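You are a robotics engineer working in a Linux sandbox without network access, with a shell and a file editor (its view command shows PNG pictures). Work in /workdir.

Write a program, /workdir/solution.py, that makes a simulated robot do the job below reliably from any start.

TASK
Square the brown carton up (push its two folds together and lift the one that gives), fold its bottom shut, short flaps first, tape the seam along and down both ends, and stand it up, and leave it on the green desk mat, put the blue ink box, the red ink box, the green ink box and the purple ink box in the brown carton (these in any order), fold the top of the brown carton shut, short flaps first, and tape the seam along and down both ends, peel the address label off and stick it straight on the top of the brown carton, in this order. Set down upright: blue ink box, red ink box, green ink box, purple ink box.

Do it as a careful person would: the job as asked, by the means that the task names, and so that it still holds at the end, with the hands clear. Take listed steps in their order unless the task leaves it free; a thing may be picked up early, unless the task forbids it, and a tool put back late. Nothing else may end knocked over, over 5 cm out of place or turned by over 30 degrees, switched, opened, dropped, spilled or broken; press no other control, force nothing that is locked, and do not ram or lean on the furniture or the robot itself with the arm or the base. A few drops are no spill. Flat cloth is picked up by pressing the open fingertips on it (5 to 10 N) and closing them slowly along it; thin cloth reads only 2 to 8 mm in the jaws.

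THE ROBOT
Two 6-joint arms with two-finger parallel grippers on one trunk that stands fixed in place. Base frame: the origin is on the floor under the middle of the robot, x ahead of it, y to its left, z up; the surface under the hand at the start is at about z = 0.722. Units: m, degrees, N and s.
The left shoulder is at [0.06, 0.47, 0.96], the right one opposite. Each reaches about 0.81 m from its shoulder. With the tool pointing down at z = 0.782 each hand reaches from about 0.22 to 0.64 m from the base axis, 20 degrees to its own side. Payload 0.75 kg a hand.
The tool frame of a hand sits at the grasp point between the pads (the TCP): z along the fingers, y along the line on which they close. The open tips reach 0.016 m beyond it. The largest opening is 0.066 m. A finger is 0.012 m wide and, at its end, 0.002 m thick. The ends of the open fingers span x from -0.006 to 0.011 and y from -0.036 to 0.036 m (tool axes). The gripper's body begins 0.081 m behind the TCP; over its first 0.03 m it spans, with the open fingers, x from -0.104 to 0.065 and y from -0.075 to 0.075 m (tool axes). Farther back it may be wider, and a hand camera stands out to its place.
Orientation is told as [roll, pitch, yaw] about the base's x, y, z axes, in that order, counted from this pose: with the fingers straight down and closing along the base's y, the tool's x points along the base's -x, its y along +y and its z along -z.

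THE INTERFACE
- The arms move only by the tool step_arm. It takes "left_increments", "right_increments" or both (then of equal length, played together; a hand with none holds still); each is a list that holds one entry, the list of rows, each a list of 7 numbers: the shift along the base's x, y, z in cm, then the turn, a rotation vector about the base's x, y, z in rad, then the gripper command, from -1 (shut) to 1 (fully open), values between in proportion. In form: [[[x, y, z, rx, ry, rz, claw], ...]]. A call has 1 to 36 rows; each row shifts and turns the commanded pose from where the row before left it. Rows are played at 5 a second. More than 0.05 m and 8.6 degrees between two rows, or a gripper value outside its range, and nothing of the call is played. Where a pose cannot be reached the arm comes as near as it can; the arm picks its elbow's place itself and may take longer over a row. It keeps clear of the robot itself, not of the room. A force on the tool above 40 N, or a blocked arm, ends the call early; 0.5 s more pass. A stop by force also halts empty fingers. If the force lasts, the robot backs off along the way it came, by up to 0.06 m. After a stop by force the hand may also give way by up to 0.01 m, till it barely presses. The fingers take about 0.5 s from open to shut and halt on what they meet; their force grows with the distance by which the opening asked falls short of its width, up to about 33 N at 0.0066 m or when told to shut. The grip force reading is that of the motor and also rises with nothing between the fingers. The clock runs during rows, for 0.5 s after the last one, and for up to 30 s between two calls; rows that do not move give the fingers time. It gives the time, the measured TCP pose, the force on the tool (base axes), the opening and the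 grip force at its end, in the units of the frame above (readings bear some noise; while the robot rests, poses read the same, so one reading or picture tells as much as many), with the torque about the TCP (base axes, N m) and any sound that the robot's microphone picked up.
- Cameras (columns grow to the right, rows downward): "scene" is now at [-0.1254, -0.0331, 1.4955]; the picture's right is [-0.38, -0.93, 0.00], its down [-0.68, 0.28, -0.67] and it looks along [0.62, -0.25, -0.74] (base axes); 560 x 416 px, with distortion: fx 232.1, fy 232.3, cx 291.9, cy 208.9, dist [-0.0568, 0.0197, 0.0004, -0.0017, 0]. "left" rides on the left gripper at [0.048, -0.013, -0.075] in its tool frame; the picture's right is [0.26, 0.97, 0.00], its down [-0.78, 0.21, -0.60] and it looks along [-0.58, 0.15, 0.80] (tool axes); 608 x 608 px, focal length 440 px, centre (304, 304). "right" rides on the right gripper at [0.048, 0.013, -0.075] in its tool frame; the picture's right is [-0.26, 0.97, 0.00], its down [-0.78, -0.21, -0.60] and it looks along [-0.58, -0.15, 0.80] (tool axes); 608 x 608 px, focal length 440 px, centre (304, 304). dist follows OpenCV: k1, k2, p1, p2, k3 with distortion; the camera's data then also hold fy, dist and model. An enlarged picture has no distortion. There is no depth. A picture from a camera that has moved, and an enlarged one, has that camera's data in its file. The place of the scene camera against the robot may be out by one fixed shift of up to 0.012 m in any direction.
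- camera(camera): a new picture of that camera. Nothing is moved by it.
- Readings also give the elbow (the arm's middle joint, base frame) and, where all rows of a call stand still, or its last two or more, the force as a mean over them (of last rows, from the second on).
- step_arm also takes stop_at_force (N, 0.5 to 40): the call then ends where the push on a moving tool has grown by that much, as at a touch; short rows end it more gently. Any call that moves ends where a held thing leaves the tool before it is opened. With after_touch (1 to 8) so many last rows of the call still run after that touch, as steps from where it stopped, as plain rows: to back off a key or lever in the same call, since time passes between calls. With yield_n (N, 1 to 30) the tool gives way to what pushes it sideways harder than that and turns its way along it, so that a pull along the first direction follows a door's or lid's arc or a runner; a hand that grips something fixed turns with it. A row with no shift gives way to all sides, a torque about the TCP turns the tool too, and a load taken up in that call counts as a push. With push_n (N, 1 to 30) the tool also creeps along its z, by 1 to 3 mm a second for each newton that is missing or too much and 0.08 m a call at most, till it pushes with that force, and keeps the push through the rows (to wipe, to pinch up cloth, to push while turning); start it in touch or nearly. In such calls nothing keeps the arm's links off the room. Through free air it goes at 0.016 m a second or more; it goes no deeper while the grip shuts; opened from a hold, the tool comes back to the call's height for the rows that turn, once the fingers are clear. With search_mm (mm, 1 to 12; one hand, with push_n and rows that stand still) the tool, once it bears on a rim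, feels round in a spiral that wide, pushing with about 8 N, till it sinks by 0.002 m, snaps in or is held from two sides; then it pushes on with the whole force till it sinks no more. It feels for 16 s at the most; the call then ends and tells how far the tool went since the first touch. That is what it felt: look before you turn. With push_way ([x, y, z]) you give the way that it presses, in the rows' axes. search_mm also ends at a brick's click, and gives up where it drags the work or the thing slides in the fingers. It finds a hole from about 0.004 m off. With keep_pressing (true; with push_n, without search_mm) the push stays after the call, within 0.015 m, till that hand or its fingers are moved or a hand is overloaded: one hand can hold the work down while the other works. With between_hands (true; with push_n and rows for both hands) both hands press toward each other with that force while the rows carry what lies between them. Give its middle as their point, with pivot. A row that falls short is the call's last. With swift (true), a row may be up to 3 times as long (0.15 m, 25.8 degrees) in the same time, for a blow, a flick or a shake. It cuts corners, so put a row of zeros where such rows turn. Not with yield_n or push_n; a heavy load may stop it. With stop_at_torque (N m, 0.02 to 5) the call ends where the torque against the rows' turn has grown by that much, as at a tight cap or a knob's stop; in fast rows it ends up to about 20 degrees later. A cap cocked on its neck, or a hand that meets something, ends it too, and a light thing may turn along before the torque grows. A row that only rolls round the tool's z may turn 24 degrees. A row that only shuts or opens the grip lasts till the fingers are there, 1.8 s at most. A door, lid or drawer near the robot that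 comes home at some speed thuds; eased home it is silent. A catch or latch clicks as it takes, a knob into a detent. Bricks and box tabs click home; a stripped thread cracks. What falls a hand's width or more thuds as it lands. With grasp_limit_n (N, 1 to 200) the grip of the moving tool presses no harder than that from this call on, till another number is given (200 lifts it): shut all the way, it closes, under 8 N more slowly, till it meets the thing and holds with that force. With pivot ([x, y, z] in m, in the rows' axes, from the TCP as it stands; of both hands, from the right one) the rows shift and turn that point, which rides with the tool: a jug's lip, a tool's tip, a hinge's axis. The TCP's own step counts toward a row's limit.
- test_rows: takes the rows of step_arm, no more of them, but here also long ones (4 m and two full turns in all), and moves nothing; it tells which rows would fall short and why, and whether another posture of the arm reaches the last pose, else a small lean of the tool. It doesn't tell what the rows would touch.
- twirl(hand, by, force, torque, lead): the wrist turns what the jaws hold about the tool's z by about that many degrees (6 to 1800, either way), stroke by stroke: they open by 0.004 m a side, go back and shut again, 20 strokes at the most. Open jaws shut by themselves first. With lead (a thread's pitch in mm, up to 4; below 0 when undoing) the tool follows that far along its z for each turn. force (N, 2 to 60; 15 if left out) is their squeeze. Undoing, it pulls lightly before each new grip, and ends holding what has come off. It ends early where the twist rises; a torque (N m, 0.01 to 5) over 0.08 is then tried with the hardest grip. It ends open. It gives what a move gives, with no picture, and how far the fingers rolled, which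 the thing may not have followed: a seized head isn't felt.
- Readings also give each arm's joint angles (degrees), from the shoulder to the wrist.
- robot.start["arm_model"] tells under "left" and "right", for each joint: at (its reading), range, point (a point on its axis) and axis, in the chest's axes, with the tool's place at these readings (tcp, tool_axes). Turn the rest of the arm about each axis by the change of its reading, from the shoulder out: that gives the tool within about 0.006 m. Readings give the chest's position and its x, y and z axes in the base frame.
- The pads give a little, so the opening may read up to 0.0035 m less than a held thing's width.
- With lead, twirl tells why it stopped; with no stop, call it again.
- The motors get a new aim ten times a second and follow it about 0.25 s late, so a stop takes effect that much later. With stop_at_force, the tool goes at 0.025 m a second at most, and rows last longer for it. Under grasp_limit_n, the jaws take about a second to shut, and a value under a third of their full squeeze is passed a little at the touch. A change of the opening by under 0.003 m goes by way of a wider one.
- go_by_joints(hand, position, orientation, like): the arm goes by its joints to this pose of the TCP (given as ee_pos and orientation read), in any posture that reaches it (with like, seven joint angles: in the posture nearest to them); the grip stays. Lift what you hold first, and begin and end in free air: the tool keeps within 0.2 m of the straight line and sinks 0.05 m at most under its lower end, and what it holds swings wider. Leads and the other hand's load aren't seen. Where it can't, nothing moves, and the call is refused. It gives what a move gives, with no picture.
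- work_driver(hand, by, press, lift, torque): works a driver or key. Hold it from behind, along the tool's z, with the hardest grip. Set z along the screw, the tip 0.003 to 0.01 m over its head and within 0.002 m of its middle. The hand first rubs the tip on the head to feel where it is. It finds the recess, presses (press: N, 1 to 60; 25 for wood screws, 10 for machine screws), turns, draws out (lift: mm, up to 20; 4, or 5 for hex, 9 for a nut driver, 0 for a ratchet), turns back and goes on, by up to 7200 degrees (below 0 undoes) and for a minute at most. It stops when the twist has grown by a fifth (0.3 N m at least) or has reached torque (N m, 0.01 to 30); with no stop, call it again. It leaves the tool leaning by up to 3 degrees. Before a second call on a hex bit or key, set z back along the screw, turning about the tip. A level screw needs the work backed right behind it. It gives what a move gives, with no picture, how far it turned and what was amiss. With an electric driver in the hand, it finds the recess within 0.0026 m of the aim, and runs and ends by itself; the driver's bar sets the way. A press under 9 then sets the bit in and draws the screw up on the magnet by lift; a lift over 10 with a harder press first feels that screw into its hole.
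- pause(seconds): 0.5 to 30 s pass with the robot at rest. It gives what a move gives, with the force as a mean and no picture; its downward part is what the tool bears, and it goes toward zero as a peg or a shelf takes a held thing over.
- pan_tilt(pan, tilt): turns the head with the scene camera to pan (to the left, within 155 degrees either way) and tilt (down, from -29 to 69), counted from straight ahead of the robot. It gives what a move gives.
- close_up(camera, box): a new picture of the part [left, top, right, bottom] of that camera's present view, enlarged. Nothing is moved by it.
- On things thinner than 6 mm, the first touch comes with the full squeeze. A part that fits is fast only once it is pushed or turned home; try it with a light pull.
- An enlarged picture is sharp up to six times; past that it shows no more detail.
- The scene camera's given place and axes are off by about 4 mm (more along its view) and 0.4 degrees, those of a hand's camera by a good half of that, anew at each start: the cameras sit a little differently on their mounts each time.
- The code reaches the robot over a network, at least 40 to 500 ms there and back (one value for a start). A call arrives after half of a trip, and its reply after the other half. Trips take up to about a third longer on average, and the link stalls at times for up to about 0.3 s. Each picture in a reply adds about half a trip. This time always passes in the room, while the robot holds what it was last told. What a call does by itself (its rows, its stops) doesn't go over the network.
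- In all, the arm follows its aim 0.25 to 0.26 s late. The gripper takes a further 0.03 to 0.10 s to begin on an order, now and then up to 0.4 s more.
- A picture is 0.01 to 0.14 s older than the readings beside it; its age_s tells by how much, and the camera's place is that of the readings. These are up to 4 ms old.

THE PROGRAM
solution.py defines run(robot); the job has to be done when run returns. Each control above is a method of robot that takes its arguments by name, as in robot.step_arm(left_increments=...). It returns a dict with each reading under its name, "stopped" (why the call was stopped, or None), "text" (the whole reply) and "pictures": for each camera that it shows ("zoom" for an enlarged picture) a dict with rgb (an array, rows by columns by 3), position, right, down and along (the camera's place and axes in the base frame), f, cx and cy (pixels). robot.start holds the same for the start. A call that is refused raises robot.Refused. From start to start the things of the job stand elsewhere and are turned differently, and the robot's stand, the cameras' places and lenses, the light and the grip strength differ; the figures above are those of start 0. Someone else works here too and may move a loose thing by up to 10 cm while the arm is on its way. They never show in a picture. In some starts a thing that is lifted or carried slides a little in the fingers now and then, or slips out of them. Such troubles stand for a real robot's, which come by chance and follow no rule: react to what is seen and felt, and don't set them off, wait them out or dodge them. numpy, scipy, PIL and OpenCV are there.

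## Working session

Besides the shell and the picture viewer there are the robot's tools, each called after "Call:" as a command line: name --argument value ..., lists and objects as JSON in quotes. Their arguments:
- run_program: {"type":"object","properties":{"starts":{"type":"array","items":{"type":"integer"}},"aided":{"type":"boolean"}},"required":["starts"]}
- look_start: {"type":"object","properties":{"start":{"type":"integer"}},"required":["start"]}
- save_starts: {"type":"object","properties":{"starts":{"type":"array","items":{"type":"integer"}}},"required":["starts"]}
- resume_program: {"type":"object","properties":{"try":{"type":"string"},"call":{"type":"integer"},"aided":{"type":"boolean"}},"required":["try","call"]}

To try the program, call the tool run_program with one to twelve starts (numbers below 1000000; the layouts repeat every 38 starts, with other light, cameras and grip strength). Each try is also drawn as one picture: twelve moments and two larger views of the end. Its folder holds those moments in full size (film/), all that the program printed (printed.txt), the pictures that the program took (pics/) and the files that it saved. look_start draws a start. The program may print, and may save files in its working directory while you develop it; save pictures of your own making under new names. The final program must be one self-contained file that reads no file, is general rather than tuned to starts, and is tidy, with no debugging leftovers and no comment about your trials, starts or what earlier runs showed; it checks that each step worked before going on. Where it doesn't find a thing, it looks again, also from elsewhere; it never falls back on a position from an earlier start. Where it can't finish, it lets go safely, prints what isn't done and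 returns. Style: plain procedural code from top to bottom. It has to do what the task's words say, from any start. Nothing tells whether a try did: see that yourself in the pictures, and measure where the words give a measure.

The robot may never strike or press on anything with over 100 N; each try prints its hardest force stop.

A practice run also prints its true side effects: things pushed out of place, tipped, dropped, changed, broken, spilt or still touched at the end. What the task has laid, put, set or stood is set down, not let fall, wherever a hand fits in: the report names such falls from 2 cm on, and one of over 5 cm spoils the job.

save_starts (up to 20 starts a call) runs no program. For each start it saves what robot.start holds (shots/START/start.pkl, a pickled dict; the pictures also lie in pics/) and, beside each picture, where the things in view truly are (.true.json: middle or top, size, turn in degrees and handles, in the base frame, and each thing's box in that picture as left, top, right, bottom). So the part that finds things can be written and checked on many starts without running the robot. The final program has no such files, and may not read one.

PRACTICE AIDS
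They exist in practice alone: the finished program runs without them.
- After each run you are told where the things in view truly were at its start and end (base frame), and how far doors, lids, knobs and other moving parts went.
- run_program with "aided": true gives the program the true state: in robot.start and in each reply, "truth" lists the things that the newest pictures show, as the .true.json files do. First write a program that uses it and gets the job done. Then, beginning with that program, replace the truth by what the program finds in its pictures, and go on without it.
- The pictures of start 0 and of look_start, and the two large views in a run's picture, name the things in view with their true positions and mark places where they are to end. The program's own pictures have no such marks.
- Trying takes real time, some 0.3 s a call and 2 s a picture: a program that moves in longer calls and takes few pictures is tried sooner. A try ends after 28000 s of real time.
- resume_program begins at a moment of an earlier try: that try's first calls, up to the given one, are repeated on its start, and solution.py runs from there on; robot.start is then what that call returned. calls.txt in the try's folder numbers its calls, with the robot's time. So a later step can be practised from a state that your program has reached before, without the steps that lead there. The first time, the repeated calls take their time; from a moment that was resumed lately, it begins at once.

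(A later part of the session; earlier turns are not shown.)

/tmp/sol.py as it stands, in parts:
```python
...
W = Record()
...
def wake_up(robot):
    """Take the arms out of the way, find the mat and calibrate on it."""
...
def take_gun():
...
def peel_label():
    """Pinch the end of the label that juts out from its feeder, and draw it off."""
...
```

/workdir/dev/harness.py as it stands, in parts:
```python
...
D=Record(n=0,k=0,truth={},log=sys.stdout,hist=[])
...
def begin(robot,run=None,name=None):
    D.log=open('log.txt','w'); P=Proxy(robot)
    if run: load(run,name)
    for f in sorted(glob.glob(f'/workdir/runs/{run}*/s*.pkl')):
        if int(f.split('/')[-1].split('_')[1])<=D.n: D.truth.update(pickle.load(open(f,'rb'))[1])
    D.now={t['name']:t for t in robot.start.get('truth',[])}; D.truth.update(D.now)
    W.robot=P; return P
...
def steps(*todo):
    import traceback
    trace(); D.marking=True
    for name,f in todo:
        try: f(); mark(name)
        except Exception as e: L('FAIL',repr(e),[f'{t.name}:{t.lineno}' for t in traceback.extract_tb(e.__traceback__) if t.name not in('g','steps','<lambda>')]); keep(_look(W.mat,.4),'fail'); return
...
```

```bash
cd /workdir; cat src/20_move.py src/25_plan.py; cat dev/full.py
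```

```text
# ---------------------------------------------------------------- moving

OPEN = 0.066
PARKED = {"left": np.array([10.0, -20, 95, 0, 95, 0]), "right": np.array([-35.0, -20, 95, 0, 95, 0])}


def note(reply):
    W.reading = reply
    return reply


def read_joints(hand):
    return np.delete(W.reading[hand + "_joint angles"], 2) * JOINT_SIGN[hand]


def read_pose(hand):
    R = Rotation.from_euler("xyz", W.reading[hand + "_orientation"], degrees=True).as_matrix()
    return np.array(W.reading[hand + "_ee_pos"]), R @ np.diag([-1.0, 1, -1])


def where(hand):
    """The true place of the fingertips and the true tool axes."""
    return chain(hand, read_joints(hand), W.arm[hand].error)[:2]


def jaw_gap(hand):
    return W.reading[hand + "_finger_gap"]


def tcp_pose(hand, q):
    p, R = chain(hand, q)[:2]
    return p - TIP * R[:, 2], R


def adopt_measured(hand):
    arm = W.arm[hand]
    arm.command, arm.q, arm.trim = read_pose(hand), read_joints(hand), np.zeros(6)
    arm.p, arm.R = where(hand)


def row_to(hand, q, gap):
    """The row that brings the joints to q, with their lag allowed for."""
    arm = W.arm[hand]
    arm.way = np.clip(arm.way + (q - arm.q) / 0.25, -1, 1)
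    p, R = tcp_pose(hand, q - joint_lag(hand, q, arm.way) + arm.trim)
    shift, spin = p - arm.command[0], to_rotvec(R @ arm.command[1].T)
    shift *= min(1, 0.0495 / (np.linalg.norm(shift) + 1e-9))
    spin *= min(1, 0.148 / (np.linalg.norm(spin) + 1e-9))
    arm.command = arm.command[0] + shift, from_rotvec(spin) @ arm.command[1]
    arm.q, arm.gap = q, gap
    arm.p, arm.R = chain(hand, q, arm.error)[:2]
    return [float(v) for v in (*(100 * shift), *spin, np.clip(2 * gap / OPEN - 1, -1, 1))]


def play(steps, rest=0, **options):
    """Play lists of (joint angles, gap) for one or both hands; False if the robot stopped."""
    count = max(map(len, steps.values())) + rest
    for first in range(0, count, 36):
        span = range(first, min(first + 36, count))
        rows = {hand + "_increments": [[row_to(hand, *path[min(i, len(path) - 1)]) for i in span]]
                for hand, path in steps.items()}
        if note(W.robot.step_arm(**rows, **options))["stopped"]:
            for hand in steps:
                adopt_measured(hand)
            if "left the tool" in W.reading["text"]:
                raise Stuck("something has slipped out of the fingers")
            return False
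    return True


def pose(p=None, R=None, gap=None):
    """A way point for the fingertips; what is left out stays as it is."""
    return Record(p=p, R=R, gap=gap)


def straight_steps(paths, speed, spin_speed, start=None):
    """Joint steps along straight lines through the way points; None if they cannot be reached."""
    now = start or {hand: W.arm[hand] for hand in paths}
    now = {hand: Record(p=a.p, R=a.R, gap=a.gap, q=a.q) for hand, a in now.items()}
    steps = {hand: [] for hand in paths}
    for i in range(max(map(len, paths.values()))):
        ends, seconds = {}, 0.0
        for hand, path in paths.items():
            a, b = now[hand], path[min(i, len(path) - 1)]
            b = pose(*(old if new is None else new for old, new in zip((a.p, a.R, a.gap), (b.p, b.R, b.gap))))
            seconds = max(seconds, dist(a.p, b.p) / speed, angle_between(a.R, b.R) / spin_speed)
            ends[hand] = b
        count = max(1, int(np.ceil(5 * seconds - 0.01)))
        for hand, b in ends.items():
            a = now[hand]
            b.q, spin = a.q, to_rotvec(b.R @ a.R.T)
            for t in np.arange(1, count + 1) / count:
                b.q = posture_near(hand, a.p + t * (b.p - a.p), from_rotvec(t * spin) @ a.R, b.q)
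                if joint_room(b.q) < 0:
                    return None
                steps[hand].append((b.q, a.gap + t * (b.gap - a.gap)))
        now = ends
    return steps


def move_both(paths, speed=0.1, spin_speed=30.0, rest=0, **options):
    steps = straight_steps(paths, speed, spin_speed)
    if steps is None:
        raise Stuck("a place is out of reach")
    return play(steps, rest, **options)


def move(hand, *path, **options):
    return move_both({hand: path}, **options)


def away(hand, by):
    """A way point that far from where the hand is, drawn toward its shoulder if it is out of reach."""
    arm = W.arm[hand]
    inward = unit(at_height(SHOULDER[hand] - arm.p + 0.2 * arm.R[:, 2], 0))
    ends = [pose(arm.p + share * by + drawn * inward) for share in (1, 0.6, 0.3) for drawn in (0, 0.02, 0.04, -0.02)]
    return next((end for end in ends if straight_steps({hand: [end]}, 0.1, 30.0)), pose())


def shift(hand, by, **options):
    return move(hand, away(hand, by), **options)


def set_jaws(hand, gap, rest=3, **options):
    return play({hand: [(W.arm[hand].q, gap)]}, rest, **options)


def settle(*hands):
    """In free air, trim the command until the fingertips are where they should be."""
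    for _ in range(4):
        off = [h for h in hands
               if dist(where(h)[0], W.arm[h].p) > 0.0015 or angle_between(where(h)[1], W.arm[h].R) > 1.0]
        if not off:
            return
        for hand in off:
            arm, change = W.arm[hand], 0.8 * (W.arm[hand].q - read_joints(hand))
            arm.trim, arm.way = arm.trim + change, np.clip(arm.way + change / 0.25, -1, 1)
        play({hand: [(W.arm[hand].q, W.arm[hand].gap)] for hand in off}, rest=1)


def wait(seconds):
    note(W.robot.pause(seconds=seconds))


def relax(*hands):
    for hand in hands:
        W.arm[hand].push = np.zeros(3)


def to_lower_tip(R, gap):
    """From the middle between the fingertips to the lower one."""
    return -gap / 2 * R[:, 1] * np.sign(R[2, 1])


def feel_ground(*hands):
    """Set the fingertips down on what is just below them; gives how much too high each hand is read."""
    ground, paths = {}, {}
    for hand in hands:
        arm = W.arm[hand]
        tip, corner = to_lower_tip(arm.R, arm.gap), min(-0.006 * arm.R[2, 0], 0.009 * arm.R[2, 0])
        arm.push, ground[hand] = -4 * Z, ground_at(arm.p + tip, 0.003) - tip[2]
        paths[hand] = [pose(at_height(arm.p, ground[hand] - corner))]
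    move_both(paths, speed=0.03, rest=2)
    felt = {hand: where(hand)[0][2] for hand in hands}
    relax(*hands)
    move_both({hand: [pose(at_height(W.arm[hand].p, felt[hand] + 0.001))] for hand in hands})
    return {hand: felt[hand] - ground[hand] for hand in hands}


def give_of(hand):
    """The matrix that turns a force on the fingertips into how far the soft joints let them go."""
    p, _, axes, places = chain(hand, W.arm[hand].q)
    levers = np.cross(axes, p - places)
    return levers.T @ np.diag(np.radians(JOINT_GIVE)) @ levers


def push_along(hand, way, limit):
    """Turn the push that way, and raise it by what it takes to bring the fingertips as far as their aim."""
    arm = W.arm[hand]
    missing = way @ (arm.p - where(hand)[0]) / (way @ give_of(hand) @ way)
    arm.push = np.clip(np.linalg.norm(arm.push) + 0.8 * missing, 0, limit) * way


def bear_on(hand, aim, push):
    """Press on what is at the aim with that force; gives how far beyond the aim it is met."""
    arm, way, depth = W.arm[hand], unit(push), 0.0
    arm.push, contact = push, arm.load.contact if arm.load else np.zeros(3)
    while depth < 0.028 - 0.02 * abs(way[2]):
        if not move(hand, pose(aim.p + depth * way, aim.R), speed=0.03, rest=2):
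            break
        p, R = where(hand)
        error = (p + R @ contact - arm.p - arm.R @ contact) @ way
        if error < 0.003:
            return depth * way
        depth += error
    raise Stuck("the %s hand does not meet what it should press on" % hand)


def ease_off(hand):
    """Stop pressing, and draw the hand back and up."""
    arm = W.arm[hand]
    back = -0.02 * unit(arm.push) if arm.push.any() else np.zeros(3)
    relax(hand)
    shift(hand, back, speed=0.05)
    shift(hand, 0.1 * Z if arm.load else 0.015 * Z - 0.05 * arm.R[:, 2])


def legs_of(corners):
    """Straight legs in joint space; where the wrist passes through its stretch, only that one joint moves."""
    for a, b in zip(corners, corners[1:]):
        if a[4] * b[4] < 0:
            straight, bend = a + (b - a) * a[4] / (a[4] - b[4]), np.eye(6)[4] * 11 * np.sign(a[4])
            yield from ((a, straight + bend), (straight + bend, straight - bend), (straight - bend, b))
        else:
            yield a, b


def joint_steps(hand, legs, gap, speed):
    """Joint steps along these legs, eased in and out."""
    steps = []
    for a, b in legs:
        poses = [chain(hand, q)[:2] for q in np.linspace(a, b, 7)]
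        pace = max(max(dist(p[0], q[0]) / speed, angle_between(p[1], q[1]) / (200 * speed))
                   for p, q in zip(poses, poses[1:]))
        count = int(max(30 * pace, np.abs(b - a).max() / 9)) + 1
        shares = np.cumsum([0.5] + [1.0] * count + [0.5])
        steps += [(a + (b - a) * t, gap) for t in shares / shares[-1]]
    return steps


def lifted(hand, q, height):
    """A posture with the same wrist angles and the wrist higher, and drawn in if need be."""
    rise = np.degrees(height / 0.45)
    return np.clip(q + [0, -1.3 * rise, 0.5 * rise, 0, 0.8 * rise * cos(q[3]), 0], JOINT_LOW + 2, JOINT_HIGH - 2)


def plan_route(hand, goal, gap):
    """Corners of the shortest of a few routes in joint space that keeps clear of everything, and a load over the desk."""
    def off_desk(q):
        if not (W.arm[hand].load and W.arm[hand].load.name in INKS):
            return 0.0
        x, y, _ = chain(hand, q)[0]
        return min((0.025 + max(W.desk_front - x, y - W.desk_left)) / 4, 0.012)

    def lack_of(route, worst=1.0):
        lack = 0.0
        for q, _ in joint_steps(hand, legs_of(route), gap, 0.12):
            wanted = min([0.035] + [room - 0.002 + 0.001 * np.abs(q - end).max() for end, room in ends])
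            lack = max(lack, wanted - clearance(hand, q, gap), off_desk(q))
            if lack >= worst:
                break
        return lack

    def best_of(routes):
        best, best_lack = None, 1.0
        for route in routes:
            lack = lack_of(route, best_lack)
            if lack < best_lack - 0.001:
                best, best_lack = route, lack
            if lack < 0.002:
                break
        return best, best_lack

    def above(q, height):
        swerves = [[swing, 0, bend, 0, 0, 0] for bend in (0, -12, 12) for swing in (0, 8, -8, 16, -16)]
        return best_of([q, np.clip(lifted(hand, q, height) + by, JOINT_LOW + 2, JOINT_HIGH - 2)] for by in swerves)[0][1]

    def routes():
        yield [start, goal]
        for height in (0.06, 0.13, 0.22):
            a, b = above(start, height), above(goal, height)
            yield from ([start, b, goal], [start, a, goal], [start, a, b, goal])
        yield [start, a, np.r_[PARKED[hand][:3], a[3:]], np.r_[PARKED[hand][:3], b[3:]], b, goal]

    start = W.arm[hand].q
    ends = [(q, clearance(hand, q, gap)) for q in (start, goal)]
    route, lack = best_of(routes())
    if lack > 0.03:
        raise Stuck("the %s arm finds no free way" % hand)
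    return route


def follow(hand, route, gap):
    """Play a route; rows cannot take the wrist through its stretch, so there the robot goes by its joints."""
    for stretches, legs in groupby(legs_of(route), lambda leg: leg[0][4] * leg[1][4] < 0):
        steps = joint_steps(hand, legs, gap, 0.18)
        if not (stretches and go_by_joints(hand, steps[-1][0])):
            play({hand: steps})
        if W.reading["stopped"] or np.abs(read_joints(hand) - steps[-1][0]).max() > 12:
            return False
    return True


def travel(hand, goal, gap=None):
    """Go to these joint angles through free air."""
    arm = W.arm[hand]
    gap = arm.gap if gap is None else gap
    for _ in range(3):
        arm.trim = np.zeros(6)
        if follow(hand, plan_route(hand, goal, gap), gap):
            if np.abs(read_joints(hand) - goal).max() > 2 or dist(where(hand)[0], arm.p) > 0.004:
                go_by_joints(hand, goal)
            return
        q = np.clip(read_joints(hand), JOINT_LOW + 3, JOINT_HIGH - 3)
        q[4] = q[4] if abs(q[4]) > 11 else 11 * np.sign(goal[4])
        if not (W.reading["stopped"] or go_by_joints(hand, q)):
            adopt_measured(hand)
    raise Stuck("the %s arm is blocked" % hand)


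def go_by_joints(hand, q):
    """Let the robot take the arm to these joint angles, which also makes its command known; False if it refuses."""
    arm, way = W.arm[hand], np.clip((q - read_joints(hand)) / 2, -1, 1)
    p, R = tcp_pose(hand, q - joint_lag(hand, q, way))
    angles = Rotation.from_matrix(R @ np.diag([-1.0, 1, -1])).as_euler("xyz", degrees=True)
    try:
        note(W.robot.go_by_joints(hand=hand, position=p.tolist(), orientation=angles.tolist(),
                                  like=np.insert(q * JOINT_SIGN[hand], 2, 0).tolist()))
    except W.robot.Refused:
        return False
    arm.command, arm.q, arm.way, arm.trim = (p, R), q, way, np.zeros(6)
    arm.p, arm.R = chain(hand, q, arm.error)[:2]
    if W.reading["stopped"]:
        adopt_measured(hand)
    return True


def park(*hands):
    for hand in hands:
        if np.abs(W.arm[hand].q - PARKED[hand]).max() > 1:
            travel(hand, PARKED[hand])
# ---------------------------------------------------------------- choosing how to hold the hands

def is_busy(hand):
    return W.arm[hand].push.any()


def room_along(hand, steps, touching, ignore, enough):
    """The room (1 is ample, 0 is none) that the joints and the fixed things leave, and that the ink boxes leave."""
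    angles = np.array([q for q, _ in steps])
    room = min(1.0, joint_room(angles) / 8, (angles[:, 2].min() - 22) / 12, (np.abs(angles[:, 4]).min() - 8) / 10)
    loose = [name for name in W.inks if name not in (*touching, *W.packed)]
    inks, ink_room = [b for name in loose for b in W.blocks[name]], 1.0
    for_body, for_fingers = obstacles(*ignore, *loose), obstacles(*ignore, *loose, *touching)
    mate = W.arm[other(hand)]
    mate_balls = arm_balls(other(hand), mate.q, mate.gap) if is_busy(other(hand)) and "arm" not in ignore else None
    for q, gap in steps[::-1]:
        if room <= enough:
            break
        whole = arm_balls(hand, q, gap)
        room = min(room, gap_to_blocks(arm_balls(hand, q, load=False), for_body) / 0.012,
                   gap_to_blocks(whole, for_fingers) / 0.008)
        if mate_balls is not None:
            room = min(room, gap_between(whole, mate_balls) / 0.015)
        ink_room = min(ink_room, gap_to_blocks(whole, inks) / 0.01)
    return room, ink_room


def ways_for(hand, path_of, choices, touching, ignore, count, move_inks):
    """The best few of the choices (which come best liked first), each with its joint steps."""
    ways = []
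    for rank, choice in enumerate(choices):
        path, dislike = path_of(hand, *choice), 0.3 * rank / len(choices)
        worst = ways[-1].score + dislike if len(ways) == count else 0.0
        if worst > 0.9:
            break
        for q in postures(hand, path[0].p, path[0].R):
            steps = straight_steps({hand: path}, 0.15, 50.0, {hand: Record(q=q, **vars(path[0]))})
            if steps:
                room, ink_room = room_along(hand, steps[hand], touching, ignore, max(worst, 0.0))
                room = min(room, max(ink_room, 0.45 * room) if move_inks else ink_room)
                if room > 0:
                    score = room - dislike - 0.0005 * np.abs(q - W.arm[hand].q)[3:].max()
                    ways.append(Record(choice=choice, steps=steps[hand], room=room, score=score))
        ways = sorted(ways, key=lambda way: -way.score)[:count]
    return ways


def choose(path_of, choices, touching=(), ignore=(), move_inks=True):
    """For one or both hands, the choice whose path (path_of(hand, *choice)) has most room; None if none has any."""
    count = 1 if len(choices) == 1 else 6
    ways = {hand: ways_for(hand, path_of, choices[hand], touching, ignore, count, move_inks) for hand in choices}
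    if not all(ways.values()):
        return None
    if len(ways) == 1:
        return {hand: ways[hand][0] for hand in ways}
    for hand in HANDS:
        for way in ways[hand]:
            way.balls = [arm_balls(hand, *way.steps[i]) for i in np.linspace(0, len(way.steps) - 1, 5).astype(int)]

    def score(pair):
        apart = min(gap_between(a, b) for a, b in zip(pair[0].balls, pair[1].balls))
        return min(pair[0].score, pair[1].score, apart / 0.025) + 0.1 * (pair[0].score + pair[1].score) * (apart > 0)

    best = max(product(ways["left"], ways["right"]), key=score)
    return dict(zip(HANDS, best)) if score(best) > 0 else None


def go_to_start(ways):
    """Take the hands to where their ways begin; an idle hand makes way."""
    for hand, way in ways.items():
        q, gap = way.steps[0]
        mate = W.arm[other(hand)]
        in_the_way = gap_between(arm_balls(hand, q, gap), arm_balls(other(hand), mate.q, mate.gap)) < 0.04
        if not is_busy(other(hand)) and (len(ways) == 1 or hand == "left" and in_the_way):
            park(other(hand))
        travel(hand, q, None if W.arm[hand].load else gap)


def get_ready(task, path_of, choices, look_again, touching=(), ignore=(), move_inks=True):
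    """Bring the hands to the start of their best paths, and give these paths as a fresh look shows them."""
    for _ in range(6):
        ways = choose(path_of, choices, touching, ignore, move_inks)
        if ways is None:
            raise Stuck("there is no room to " + task)
        swept = np.vstack([arm_balls(hand, *step) for hand, way in ways.items() for step in way.steps])
        if move_inks and make_room(swept, 0.004, touching):
            continue
        planned = {hand: path_of(hand, *way.choice)[0] for hand, way in ways.items()}
        go_to_start(ways)
        look_again()
        paths = {hand: path_of(hand, *way.choice) for hand, way in ways.items()}
        if all(dist(aim.p, paths[hand][0].p) < 0.012 and angle_between(aim.R, paths[hand][0].R) < 8
               for hand, aim in planned.items()):
            if any(dist(aim.p, W.arm[hand].p) > 0.012 for hand, aim in planned.items()):  # They made way for the look.
                go_to_start(ways)
            return paths
    raise Stuck("things keep moving before I can " + task)
exec(open('/workdir/dev/harness.py').read())
def run(robot):
    P=begin(robot); D.tags={'tape','label','flaps'}; D.tries=4
    steps(('cal',lambda:wake_up(P)),('survey',survey),*part())
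```

```bash
cd /workdir; cat src/45_find.py src/50_inks.py; for s in 253 256 264; do cat runs/075_start$s/printed.txt; head -3 runs/075_start$s/calls.txt; done
```

```text
# ---------------------------------------------------------------- looking for things

DESK_RADIUS = 0.55
ROLLING_YAW, TAPING_YAW = -76, -34  # How the seam has to run for the hands to roll the carton over, and to tape it.


def views_of(near, radius, hand):
    """Pictures of a place, first from a hand that is over it; then, with the arms aside, of the whole desk."""
    if hand:
        yield hand_look(hand), radius / 2
    yield look(near, radius), radius
    free = [hand for hand in HANDS if not W.arm[hand].load and not W.arm[hand].push.any()]
    park(*free, *(hand for hand, arm in W.arm.items() if arm.load and arm.load.name == "label"))
    yield look(near, radius + 0.1), radius + 0.1
    yield look(W.mat, DESK_RADIUS), DESK_RADIUS + dist(near[:2], W.mat[:2])
    for hand in free:
        for q in viewing_postures(hand, near, 2):
            travel(hand, q, OPEN)
            wait(0.5)
            yield hand_look(hand), radius + 0.15
        park(hand)


def search(what, find, near, radius, hand=None):
    for view, reach in views_of(near, radius, hand):
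        found = find(view, near, reach)
        if found:
            return found
    raise Stuck("%s is not to be found" % what)


def see_gun(near, radius=0.18, hand=None):
    know_gun(search("the tape gun", find_gun, near, radius, hand))


def see_label(near, radius=0.15):
    know_label(search("the address label", find_label, near, radius))


def in_carton(p):
    return not is_lying(W.carton) and (np.abs((p - W.carton.p) @ W.carton.R)[:2] < INSIDE[:2] / 2).all()


def floor_at(p):
    return MAT_Z + 1.5 * CARD_THICKNESS if in_carton(p) else ground_at(p)


def see_ink(name, near, radius=0.1, hand=None):
    """Find an ink box; one that stood is taken to have fallen over only if no picture shows it upright."""
    def seek(may_lie):
        return search("the %s ink box" % name, partial(find_ink, name=name, may_lie=may_lie), near, radius, hand)

    near, stood = at_height(near, floor_at(near) + INK[2] / 2), name in W.inks and not is_lying(W.inks[name])
    try:
        ink = seek(may_lie=is_lying(W.inks[name]) if name in W.inks else name in W.lost)
    except Stuck:
        ink = seek(may_lie=True)
    ink.p[2] += floor_at(ink.p) - floor_at(near)
    if stood and not is_lying(ink):
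        known = yaw_of(W.inks[name].R[:, 0])
        ink.R = turn(Z, known + wrap(yaw_of(ink.R[:, 0]) - known, 90))
    know_ink(name, ink)
    if stood and is_lying(ink):
        raise Stuck("the %s ink box has fallen over" % name)


def see_carton(flaps=(), others=()):
    """Find the carton anew, with the angles of these flaps; it may also be like one of the others."""
    def find(view, _, radius):
        match = carton_matcher(view)
        for far, seen, slack in ((False, 0.3, 0.035), (True, 0.55, 0.05 if radius < 0.3 else 0.075)):
            fits = [(*fit_carton(match, guess, flaps, far or dist(guess.p, W.carton.p) > 0.02), guess)
                    for guess in (W.carton, *others)]
            carton, quality, _ = min(fits, key=lambda fit: fit[1].cost + 0.2 * fit[1].area * dist(fit[0].p, fit[2].p))
            if quality.seen > seen and quality.wrong < slack and quality.missed < slack:
                return carton
        return None

    middle = np.mean([b.centre for carton in (W.carton, *others) for b in panels(carton)], 0)
    know_carton(search("the carton", find, middle, 0.23))


def overhang(p, yaw):
    """How far the carton would jut out over the mat's edge at that place, with its seam along yaw."""
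    reach = np.abs((p - W.mat) @ turn(Z, W.mat_yaw)) + np.abs(turn(Z, yaw - W.mat_yaw)) @ OUTSIDE / 2
    return (reach[:2] - MAT_SIZE / 2).max()


def work_spot():
    """A place that both arms reach well: on the mat or, failing that, a short push along the seam from there."""
    on_mat = [p for p in W.mat + np.array(grid(np.arange(-0.03, 0.03, 0.002), np.arange(-0.1, 0.1, 0.004), (0,), 0))[:, :3]
              if overhang(p, TAPING_YAW) < -0.009]
    spots = [(p - push * heading(TAPING_YAW), push) for p in on_mat for push in np.arange(0, 0.12, 0.005)]

    def unhandy(p, push):
        beyond = max(dist(p[:2], SHOULDER["left"][:2]) - 0.722, dist(p[:2], SHOULDER["right"][:2]) - 0.531, 0)
        return 100 * beyond + 5 * push + dist(p[:2], (0.41, -0.12))

    return min(spots, key=lambda spot: unhandy(*spot))[0]


def fallen(carton):
    """The ways in which the carton may have fallen over, with its loose flaps bent or still straight."""
    straight, ways = carton.flaps * (carton.flaps.min(1, keepdims=True) > 80), []
    for roll, flaps in product((-90, 90), [carton.flaps] + [straight] * int(np.abs(carton.flaps - straight).max() > 20)):
        toward = np.sign(roll) * np.cross(carton.R[:, 0], Z)
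        place = carton.p + (0.15 if toward[0] > 0 else 0.04) * toward
        ways.append(resting(Record(skew=carton.skew, flaps=flaps), place, carton.R @ turn(X, roll)))
    return ways


def look_round():
    """See where the things of the job are now; an ink box that the carton hides is looked for when it is needed."""
    flaps = range(4) if not is_lying(W.carton) and abs(wrap(yaw_of(W.carton.R[:, 0]) - TAPING_YAW, 180)) < 25 else ()
    try:
        see_carton(flaps)
    except Stuck:
        see_carton(range(4), fallen(W.carton))
    see_gun(W.gun.p)
    for name in INKS:
        if name not in W.inks:
            see_ink(name, *((W.lost[name], 0.15) if name in W.lost else (W.mat, DESK_RADIUS)))
        elif name not in W.packed:
            with suppress(Stuck):
                see_ink(name, W.inks[name].p)


def survey():
    """Find all the things of the job, and choose where to work."""
    W.inks, W.lost, W.packed = {}, {}, []
    know_carton(search("the flat carton", lambda view, *_: find_flat_carton(view), W.mat, DESK_RADIUS))
    W.desk_front, W.desk_left = find_desk_edges(W.backdrop.view)
    see_gun(W.mat, DESK_RADIUS)
    look_round()
    see_label(W.mat, DESK_RADIUS)
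    del W.blocks["unknown"]
    W.gun_home = W.gun_left = W.gun
    W.spot = work_spot()
# ---------------------------------------------------------------- the ink boxes

INK_GRIP = INK[2] / 2 - 0.0155  # The fingertips hold a box this far above its middle.
INK_LEANS = (0, 15, -15, 30, -30, 42, -42, -52, -62)
ASLANT = (45,)  # Taken with this lean, a lying box can be stood up.


def ink_grips(hand, name, leans):
    """Ways to hold an ink box: the quarter turns from its x axis, the lean and the opening."""
    turns = (0, 2) if is_lying(W.inks[name]) else range(4)
    return {hand: [(quarters, lean, gap) for gap in (OPEN, 0.055) for lean in leans for quarters in turns]}


def path_to_ink(name):
    def path_of(hand, quarters, lean, gap):
        ink = W.inks[name]
        if is_lying(ink):
            R, p = leaning(yaw_of(-ink.R[:, 2]), lean, 90 * quarters), ink.p + 0.003 * (Z + ink.R[:, 2])
        else:
            R, p = leaning(yaw_of(ink.R[:, 0]) + 90 * quarters, lean), ink.p + INK_GRIP * Z
        return [pose(p + (0.17 if in_carton(p) else 0.07) * Z, R, gap), pose(p + 0.03 * Z, R), pose(p)]

    return path_of


def can_take_ink(hand, name, leans=INK_LEANS, later=()):
    """The room that the hand has to take the ink box, also when some blocks come later."""
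    W.blocks["later"] = list(later)
    ways = choose(path_to_ink(name), ink_grips(hand, name, leans), [name], move_inks=False)
    del W.blocks["later"]
    return ways[hand].room if ways else 0.0


def ink_at(place, yaw, attitude=UPRIGHT):
    """An ink box where an upright one would have its middle at that place."""
    return Record(p=place - (INK[2] - np.abs(attitude[2]) @ INK) / 2 * Z, R=turn(Z, yaw) @ attitude)


def could_take_ink(hand, name, leans, later, ink):
    """The room that the hand would have to take the ink box if it were placed like that."""
    load, W.arm[hand].load = W.arm[hand].load, None
    know_ink(name, ink)
    room = can_take_ink(hand, name, leans, later)
    W.arm[hand].load = load
    del W.inks[name], W.blocks[name]
    return room


def holds_ink(hand):
    return 0.036 < jaw_gap(hand) < 0.05


def note_ink_held(hand, name):
    """A lying box that is held from steeply above cannot be stood up in that grip; it is to be laid down again."""
    arm, ink, (p, R) = W.arm[hand], W.inks.pop(name), where(hand)
    axes = ink.R if is_lying(ink) else turn(Z, yaw_of(arm.R[:, 1]) - 90)
    centre = (ink.p - p) @ R * [1, 0, 1]
    balls = np.column_stack([centre + 0.0125 * CORNER_SIGNS @ ink.R.T @ R, np.full(8, 0.011)])
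    arm.load = Record(name=name, mass=0.08, centre=centre, balls=balls, contact=centre, held=axes.T @ arm.R,
                      attitude=UPRIGHT if axes[:, 2] @ arm.R[:, 2] < -0.55 else TIPPED)
    del W.blocks[name]


def take_ink(hand, name, leans=INK_LEANS):
    for _ in range(3):
        above, near, down = get_ready("take the %s ink box" % name, path_to_ink(name), ink_grips(hand, name, leans),
                                      lambda: see_ink(name, W.inks[name].p, hand=hand), [name], move_inks=False)[hand]
        move(hand, near)
        settle(hand)
        if move(hand, down, speed=0.05):
            set_jaws(hand, 0.0, grasp_limit_n=20)
            if holds_ink(hand):
                note_ink_held(hand, name)
                return shift(hand, above.p - down.p)
            set_jaws(hand, above.gap)
        move(hand, above)
    raise Stuck("the %s ink box cannot be gripped" % name)


def set_ink_down(hand, places):
    """Set the held ink box down at one of these places: its middle if upright, its yaw and the height to come down from."""
    def path_of(hand, place, yaw, height):
        ink = ink_at(place, yaw, load.attitude)
        R = ink.R @ load.held
        p = ink.p - R @ load.centre
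        return [pose(p + height * Z, R, INK[0]), pose(p + 0.02 * Z), pose(p, gap=0.049)]

    arm, load = W.arm[hand], W.arm[hand].load
    name, ways = load.name, None
    for first in range(0, len(places), 24):
        more = choose(path_of, {hand: places[first:first + 24]}, ["desk", *W.packed], move_inks=False)
        if more and (ways is None or more[hand].room > ways[hand].room):
            ways = more
        if ways and ways[hand].room > 0.6:
            break
    if ways is None:
        raise Stuck("there is no room to set the %s ink box down" % name)
    place, yaw, _ = ways[hand].choice
    above, near, down = path_of(hand, *ways[hand].choice)
    go_to_start(ways)
    if not holds_ink(hand):
        raise Stuck("the %s ink box is not carried over" % name)
    settle(hand)
    if move(hand, near, speed=0.06):
        settle(hand)
        move(hand, pose(down.p - 0.001 * Z), speed=0.02, rest=1)
    arm.load = None
    know_ink(name, ink_at(place, yaw, load.attitude))
    set_jaws(hand, down.gap, grasp_limit_n=200)
    move(hand, pose(at_height(arm.p, max(arm.p[2], above.p[2]))), speed=0.06)


def free_places(room):
    """Places on the desk for the middle of an ink box, with that much room round it."""
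    places = [np.array([x, y, 0]) for x in np.arange(max(W.desk_front + 0.035, 0.26), W.mat[0] + 0.12, 0.011)
              for y in np.arange(W.desk_left - 0.035, W.mat[1] - 0.2, -0.015)]
    places = [at_height(p, ground_at(p) + INK[2] / 2) for p in places]
    return [p for p in places if gap_to_blocks(np.array([[*p, 0], [*(p + 0.04 * Z), 0]]), obstacles("desk")) > room]


def stand_ink(name):
    """Stand a fallen ink box up: take it aslant from its top end, or else first lay it where that can be done."""
    def unhandy(p):
        room = gap_to_blocks(np.array([[*p, 0], [*(p + 0.08 * Z), 0]]), obstacles("desk"))
        to_edge = min(p[0] - W.desk_front, W.desk_left - p[1], 0.12)
        return 0.3 * abs(dist(p[:2], SHOULDER[hand][:2]) - 0.5) - min(room, 0.1) - to_edge

    def can_be_stood_up(spot):
        return any(could_take_ink(taker, name, ASLANT, (), ink_at(*spot, TIPPED)) > 0.7 for taker in HANDS)

    options = list(product((ASLANT, (0, 15, -15, 30, -30, -42)), HANDS))
    for _ in range(4):
        if not is_lying(W.inks[name]):
            return
        leans, hand = max(options, key=lambda option: min(can_take_ink(option[1], name, option[0]), 0.5))
        take_ink(hand, name, leans)
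        spots = [(p, yaw_of(p - SHOULDER[hand]) + yaw) for p in sorted(free_places(0.04), key=unhandy)[:200:5]
                 for yaw in (180, 0, 135, 225, 45, 315, 90, 270)]
        if W.arm[hand].load.attitude is TIPPED:
            spots = list(islice(filter(can_be_stood_up, spots), 24)) + spots
        set_ink_down(hand, [(*spot, 0.085) for spot in spots])
        see_ink(name, W.inks[name].p, hand=hand)
    raise Stuck("the %s ink box does not stand" % name)


def bring_ink(name, taker, leans=INK_LEANS, later=()):
    """Move an ink box, with either hand, until the taker can take it with one of these leans."""
    def unhandy(p):
        beyond = {hand: max(dist(p[:2], SHOULDER[hand][:2]) - 0.54, 0) for hand in HANDS}
        blocks = obstacles("desk") + list(later) * (giver == taker)
        room = gap_to_blocks(np.array([[*p, 0], [*(p + 0.11 * Z), 0.02]]), blocks)
        return 2 * beyond[taker] + 0.3 * beyond[giver] + 5 * max(beyond[giver] - far, 0) - min(room, 0.1)

    for _ in range(4):
        if can_take_ink(taker, name, leans, later) > 0.3:
            return
        giver = taker if can_take_ink(taker, name) > 0.3 else other(taker)
        take_ink(giver, name, (30, -30, 15, -15, 42, 0, -42, -52, -62))
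        far = 0.03 + 0.2 * np.linalg.norm(W.arm[giver].R[:2, 2])
        spots = [(p, yaw) for p in sorted(free_places(0.04), key=unhandy)[:60:2] for yaw in (0, 30, 60)]
        for wanted in ((leans, later), (INK_LEANS, ())):
            good = list(islice((spot for spot in spots if could_take_ink(taker, name, *wanted, ink_at(*spot)) > 0.7), 12))
            if good:
                break
        set_ink_down(giver, [(p, yaw + 90 * i, 0.085) for p, yaw in good + spots for i in range(4)])
        see_ink(name, W.inks[name].p, hand=giver)


def put_aside(name, keep_clear):
    """Move an ink box away from these balls, after those that hem it in; False if there is no better place."""
    def room_at(p):
        return gap_between(np.array([[*p, 0.03]]), keep_clear)

    def better_places():
        places = sorted(free_places(0.03), key=lambda p: 0.05 * p[0] - p[1] - 3 * min(room_at(p), 0.01))
        return [p for p in places[:20] if room_at(p) > room + 0.012], places

    room = room_at(W.inks[name].p)
    if not better_places()[0]:
        return False
    apart = {n: dist(W.inks[n].p, W.inks[name].p) for n in W.inks if n not in W.packed}
    near = [n for n in sorted(apart, key=apart.get) if apart[n] < 0.13]
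    while name in near:
        first = next((n for hand in HANDS for n in near if can_take_ink(hand, n) > 0.3), name)
        near.remove(first)
        bring_ink(first, "left")
        take_ink("left", first)
        set_ink_down("left", list(product(sum(better_places(), []), (0, 180, -20, 160, -45, 135, -90, 90), (0.085,))))
        see_ink(first, W.inks[first].p, hand="left")
    return room_at(W.inks[name].p) > room + 0.008


def make_room(balls, margin, except_for=()):
    """Put aside the ink boxes that are within margin of these balls; tells whether any was moved."""
    loose = [name for name in INKS if name in W.inks and name not in (*W.packed, *except_for)]
    balls = balls + [0, 0, 0, margin]
    return any([gap_to_blocks(balls, W.blocks[name]) < 0 and put_aside(name, balls) for name in loose])


def footprint(*cartons):
    """Points, at the height of the ink boxes, that lie under these cartons."""
    shares = np.array(grid(np.linspace(-1, 1, 7), np.linspace(-1, 1, 3), (0,), 0))[:, :3]
    points = np.vstack([b.centre + (shares * b.half) @ b.axes.T for carton in cartons for b in panels(carton)])
    return np.column_stack([points[:, :2], np.full(len(points), MAT_Z + 0.03), np.zeros(len(points))])
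Beginning the step again: there is no room to peel the label
Beginning the step again: there is no room to peel the label
Beginning the step again: there is no room to peel the label
Beginning the step again: there is no room to peel the label
Beginning the step again: there is no room to peel the label
Beginning the step again: there is no room to peel the label
Stopped: there is no room to peel the label. Not done: stick the label on; leave it on the mat.
1 5.8 s step_arm
2 7.0 s go_by_joints
3 8.3 s go_by_joints
Beginning the step again: something has slipped out of the fingers
Beginning the step again: something has slipped out of the fingers
Beginning the step again: the tape does not cover the whole seam
Beginning the step again: the tape does not cover the whole seam
Beginning the step again: the tape does not cover the whole seam
Beginning the step again: the tape does not cover the whole seam
Beginning the step again: the right hand does not meet what it should press on
Beginning the step again: the right hand does not meet what it should press on
Beginning the step again: the tape does not cover the whole seam
Beginning the step again: the tape does not cover the whole seam
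Beginning the step again: the tape does not cover the whole seam
Stopped: the right hand does not meet what it should press on. Not done: tape its top; stick the label on; leave it on the mat.
1 6.0 s step_arm
2 7.0 s go_by_joints
3 7.8 s go_by_joints
Beginning the step again: there is no room to take the green ink box
Beginning the step again: there is no room to take the green ink box
Beginning the step again: there is no room to take the green ink box
Beginning the step again: there is no room to take the green ink box
Beginning the step again: there is no room to take the green ink box
Beginning the step again: there is no room to take the green ink box
Stopped: there is no room to take the green ink box. Not done: fold its bottom shut; tape its bottom; stand it up; open its top; put the ink boxes in; fold its top shut; tape its top; stick the label on; leave it on the mat.
1 5.1 s step_arm
2 6.0 s go_by_joints
3 7.0 s go_by_joints
```

```bash
cd /workdir; cp solution.py /tmp/solution_075.py; cat > solution.py <<'E'
exec(open('/workdir/dev/harness.py').read())
def run(robot):
    P=begin(robot); D.tags={'tape','gun','label'}; D.tries=1
    def gun():
        if W.label.p[0]>0.6 and abs(W.label.p[1]-0.205)<0.03:
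            peel_label()
        else:
            take_gun()
    steps(('cal',lambda:wake_up(P)),('survey',survey),('gun',gun))
E
awk '{print $1,$2,$4}' runs/075_start256/calls.txt | sed -n '200,420p' | awk '{printf "%s:%d:%s ", $1,$2,substr($3,1,2)}'
```

```text
200:356:st 201:358:st 202:359:st 203:360:st 204:362:st 205:364:st 206:366:st 207:367:st 208:370:st 209:371:st 210:372:st 211:374:st 212:375:st 213:383:pa 214:385:st 215:386:st 216:387:st 217:391:st 218:391:cl 219:401:st 220:403:st 221:403:st 222:405:st 223:409:st 224:409:cl 225:410:cl 226:411:cl 227:412:cl 228:413:cl 229:413:cl 230:420:st 231:421:go 232:424:st 233:429:st 234:429:cl 235:431:st 236:433:st 237:434:st 238:435:st 239:436:st 240:438:st 241:439:st 242:440:st 243:442:st 244:443:st 245:444:st 246:445:st 247:447:st 248:448:st 249:449:st 250:451:st 251:452:st 252:454:st 253:455:st 254:456:st 255:457:st 256:459:st 257:462:st 258:464:st 259:464:cl 260:469:st 261:470:st 262:471:go 263:471:cl 264:474:st 265:476:st 266:476:st 267:478:st 268:479:st 269:480:st 270:482:st 271:483:st 272:484:st 273:485:st 274:487:st 275:488:st 276:489:st 277:491:st 278:492:st 279:493:st 280:495:st 281:496:st 282:498:st 283:499:st 284:501:st 285:503:st 286:506:st 287:507:st 288:509:st 289:512:st 290:513:st 291:514:st 292:516:st 293:517:st 294:525:pa 295:527:st 296:529:st 297:530:st 298:534:st 299:534:cl 300:543:st 301:544:go 302:549:st 303:551:st 304:551:st 305:553:st 306:557:st 307:557:cl 308:558:cl 309:559:cl 310:560:cl 311:561:cl 312:561:cl 313:568:st 314:569:go 315:572:st 316:577:st 317:577:go 318:578:cl 319:581:st 320:582:st 321:583:st 322:584:st 323:586:st 324:587:st 325:588:st 326:590:st 327:591:st 328:592:st 329:594:st 330:595:st 331:597:st 332:599:st 333:601:st 334:602:st 335:604:st 336:606:st 337:607:st 338:608:st 339:609:st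 340:618:pa 341:619:st 342:621:st 343:622:st 344:625:st 345:626:cl 346:631:st 347:633:go 348:638:st 349:642:st 350:642:cl 351:644:cl 352:644:cl 353:645:cl 354:646:cl 355:647:cl 356:652:st 357:653:go 358:656:st 359:660:st 360:661:go 361:665:st 362:665:cl 363:667:st 364:668:st 365:669:st 366:671:st 367:674:st 368:675:st 369:676:st 370:678:st 371:679:st 372:680:st 373:681:st 374:683:st 375:685:st 376:685:cl 377:695:st 378:696:go 379:700:st 380:707:st 381:708:go 382:712:st 383:712:cl 384:714:st 385:715:st 386:716:st 387:718:st 388:719:st 389:720:st 390:721:st 391:722:st 392:723:st 393:723:st 394:724:st 395:725:st 396:726:st 397:727:st 398:728:st 399:729:st 400:729:st 401:730:st 402:731:st 403:732:st 404:733:st 405:734:st 406:734:st 407:735:st 408:751:pa 409:754:st 410:755:st 411:761:st 412:761:cl 413:768:st 414:769:go 415:772:st 416:777:st 417:777:cl 418:780:st 419:781:st 420:782:st 
```

Call:
run_program --starts '[256,253]' --aided true

```text
start 256: the program ran to its end; ended at 150 s after 84 calls; force stops 0; side effects: wp gun is still touched; picture: runs/076_start256/film.png
truly, at the start (base frame, m): brown carton middle [0.449, -0.015, 0.724], turned -97.0 degrees; green desk mat top [0.42, -0.09, 0.722], turned -90.0 degrees; blue ink box middle [0.296, 0.148, 0.751], turned -164.0 degrees; brown carton inside top [0.399, -0.009, 0.795], turned -97.0 degrees; red ink box middle [0.299, 0.253, 0.751], turned -2.0 degrees; green ink box middle [0.468, 0.159, 0.751], turned -91.0 degrees; purple ink box middle [0.402, 0.25, 0.751], turned -151.0 degrees; address label middle [0.531, 0.234, 0.795], turned -86.0 degrees; brown carton front bottom flap middle [0.358, -0.004, 0.724], turned to 0.0 degrees (shut 90.0, open 0.0); brown carton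 left bottom flap middle [0.365, 0.025, 0.73], turned to 0.0 degrees (shut 90.0, open 0.0); brown carton back bottom flap middle [0.342, -0.143, 0.733], turned to 0.0 degrees (shut 90.0, open 0.0); brown carton left wall middle [0.452, 0.015, 0.73], turned to 2.0 degrees (shut 90.0, open 0.0); brown carton back wall middle [0.433, -0.154, 0.733], turned to 178.0 degrees (shut 90.0, open 0.0); label feeder middle [0.572, 0.237, 0.757], turned -86.0 degrees; brown carton left top flap middle [0.539, 0.005, 0.73], turned to 0.0 degrees (shut 90.0, open 0.0); brown carton front top flap middle [0.539, -0.025, 0.724], turned to 0.0 degrees (shut 90.0, open 0.0)
truly, at the end (base frame, m): brown carton middle [0.449, -0.015, 0.724], turned -97.0 degrees; green desk mat top [0.42, -0.09, 0.722], turned -90.0 degrees; blue ink box middle [0.296, 0.148, 0.751], turned -164.0 degrees; brown carton inside top [0.399, -0.009, 0.795], turned -97.0 degrees; red ink box middle [0.299, 0.253, 0.751], turned -2.0 degrees; green ink box middle [0.468, 0.159, 0.751], turned -91.0 degrees; purple ink box middle [0.402, 0.25, 0.751], turned -151.0 degrees; address label middle [0.531, 0.234, 0.795], turned -86.0 degrees; red tape gun middle [0.473, -0.42, 0.889], turned 17.0 degrees; brown carton right wall middle [0.429, -0.184, 0.726], turned to 2.0 degrees (shut 90.0, open 0.0); brown carton right bottom flap middle [0.342, -0.174, 0.726], turned to -0.0 degrees (shut 90.0, open 0.0); brown carton back wall middle [0.433, -0.154, 0.733], turned to 178.0 degrees (shut 90.0, open 0.0); brown carton back top flap middle [0.523, -0.164, 0.733], turned to 0.0 degrees (shut 90.0, open 0.0); brown carton back bottom flap middle [0.342, -0.143, 0.733], turned to 0.0 degrees (shut 90.0, open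 0.0)
truly, parts that move: brown carton front bottom flap turns from 90 (shut) to 0 (open) degrees: 0 at the start, 0 to 0 on the way, 0 at the end; brown carton left bottom flap turns from 90 (shut) to 0 (open) degrees: 0 at the start, 0 to 0 on the way, 0 at the end; brown carton back bottom flap turns from 90 (shut) to 0 (open) degrees: 0 at the start, 0 to 0 on the way, 0 at the end; brown carton left wall turns from 90 (shut) to 0 (open) degrees: 2 at the start, 2 to 2 on the way, 2 at the end; brown carton back wall turns from 90 (shut) to 0 (open) degrees: 178 at the start, 178 to 178 on the way, 178 at the end; brown carton left top flap turns from 90 (shut) to 0 (open) degrees: 0 at the start, 0 to 0 on the way, 0 at the end; brown carton front top flap turns from 90 (shut) to 0 (open) degrees: 0 at the start, 0 to 0 on the way, 0 at the end; brown carton right bottom flap turns from 90 (shut) to 0 (open) degrees: -0 at the start, -0 to -0 on the way, -0 at the end

start 253: the program ran to its end; ended at 213 s after 100 calls; force stops 0; side effects: wp label is still touched; picture: runs/076_start253/film.png
truly, at the start (base frame, m): brown carton middle [0.495, -0.053, 0.724], turned -84.0 degrees; green desk mat top [0.52, -0.09, 0.722], turned -90.0 degrees; blue ink box middle [0.382, 0.194, 0.751], turned 108.0 degrees; brown carton inside top [0.445, -0.058, 0.795], turned -84.0 degrees; red ink box middle [0.417, 0.272, 0.751], turned -136.0 degrees; green ink box middle [0.506, 0.158, 0.751], turned -175.0 degrees; purple ink box middle [0.525, 0.231, 0.751], turned -56.0 degrees; address label middle [0.632, 0.205, 0.795], turned -69.0 degrees; brown carton left bottom flap middle [0.405, -0.032, 0.73], turned to 0.0 degrees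 (shut 90.0, open 0.0); brown carton front bottom flap middle [0.404, -0.062, 0.724], turned to 0.0 degrees (shut 90.0, open 0.0); brown carton back bottom flap middle [0.418, -0.201, 0.733], turned to 0.0 degrees (shut 90.0, open 0.0); label feeder middle [0.67, 0.219, 0.757], turned -69.0 degrees; brown carton left wall middle [0.492, -0.023, 0.73], turned to 2.0 degrees (shut 90.0, open 0.0); brown carton back wall middle [0.509, -0.192, 0.733], turned to 178.0 degrees (shut 90.0, open 0.0); brown carton left top flap middle [0.579, -0.014, 0.73], turned to 0.0 degrees (shut 90.0, open 0.0); brown carton front top flap middle [0.586, -0.043, 0.724], turned to 0.0 degrees (shut 90.0, open 0.0)
truly, at the end (base frame, m): green desk mat top [0.52, -0.09, 0.722], turned -90.0 degrees; blue ink box middle [0.382, 0.194, 0.751], turned 108.0 degrees; brown carton inside top [0.445, -0.058, 0.795], turned -84.0 degrees; red ink box middle [0.417, 0.272, 0.751], turned -136.0 degrees; green ink box middle [0.474, 0.286, 0.751], turned 89.0 degrees; purple ink box middle [0.58, 0.176, 0.751], turned -55.0 degrees; address label middle [0.595, 0.195, 0.88], turned -69.0 degrees; label feeder middle [0.67, 0.219, 0.757], turned -69.0 degrees; brown carton left top flap middle [0.579, -0.014, 0.73], turned to 0.0 degrees (shut 90.0, open 0.0); brown carton left wall middle [0.492, -0.023, 0.73], turned to 2.0 degrees (shut 90.0, open 0.0); brown carton left bottom flap middle [0.405, -0.032, 0.73], turned to 0.0 degrees (shut 90.0, open 0.0); brown carton front bottom flap middle [0.404, -0.062, 0.724], turned to 0.0 degrees (shut 90.0, open 0.0); brown carton back top flap middle [0.6, -0.182, 0.733], turned to 0.0 degrees (shut 90.0, open 0.0); carton leaflet middle [0.866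, -0.077, 0.853], turned -91.0 degrees; brown carton back wall middle [0.509, -0.192, 0.733], turned to 178.0 degrees (shut 90.0, open 0.0); brown carton back bottom flap middle [0.418, -0.201, 0.733], turned to 0.0 degrees (shut 90.0, open 0.0)
truly, parts that move: brown carton left bottom flap turns from 90 (shut) to 0 (open) degrees: 0 at the start, 0 to 0 on the way, 0 at the end; brown carton front bottom flap turns from 90 (shut) to 0 (open) degrees: 0 at the start, 0 to 0 on the way, 0 at the end; brown carton back bottom flap turns from 90 (shut) to 0 (open) degrees: 0 at the start, 0 to 0 on the way, 0 at the end; brown carton left wall turns from 90 (shut) to 0 (open) degrees: 2 at the start, 2 to 2 on the way, 2 at the end; brown carton back wall turns from 90 (shut) to 0 (open) degrees: 178 at the start, 178 to 178 on the way, 178 at the end; brown carton left top flap turns from 90 (shut) to 0 (open) degrees: 0 at the start, 0 to 0 on the way, 0 at the end; brown carton front top flap turns from 90 (shut) to 0 (open) degrees: 0 at the start, 0 to 0 on the way, 0 at the end; brown carton back top flap turns from 90 (shut) to 0 (open) degrees: 0 at the start, 0 to 0 on the way, 0 at the end
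```

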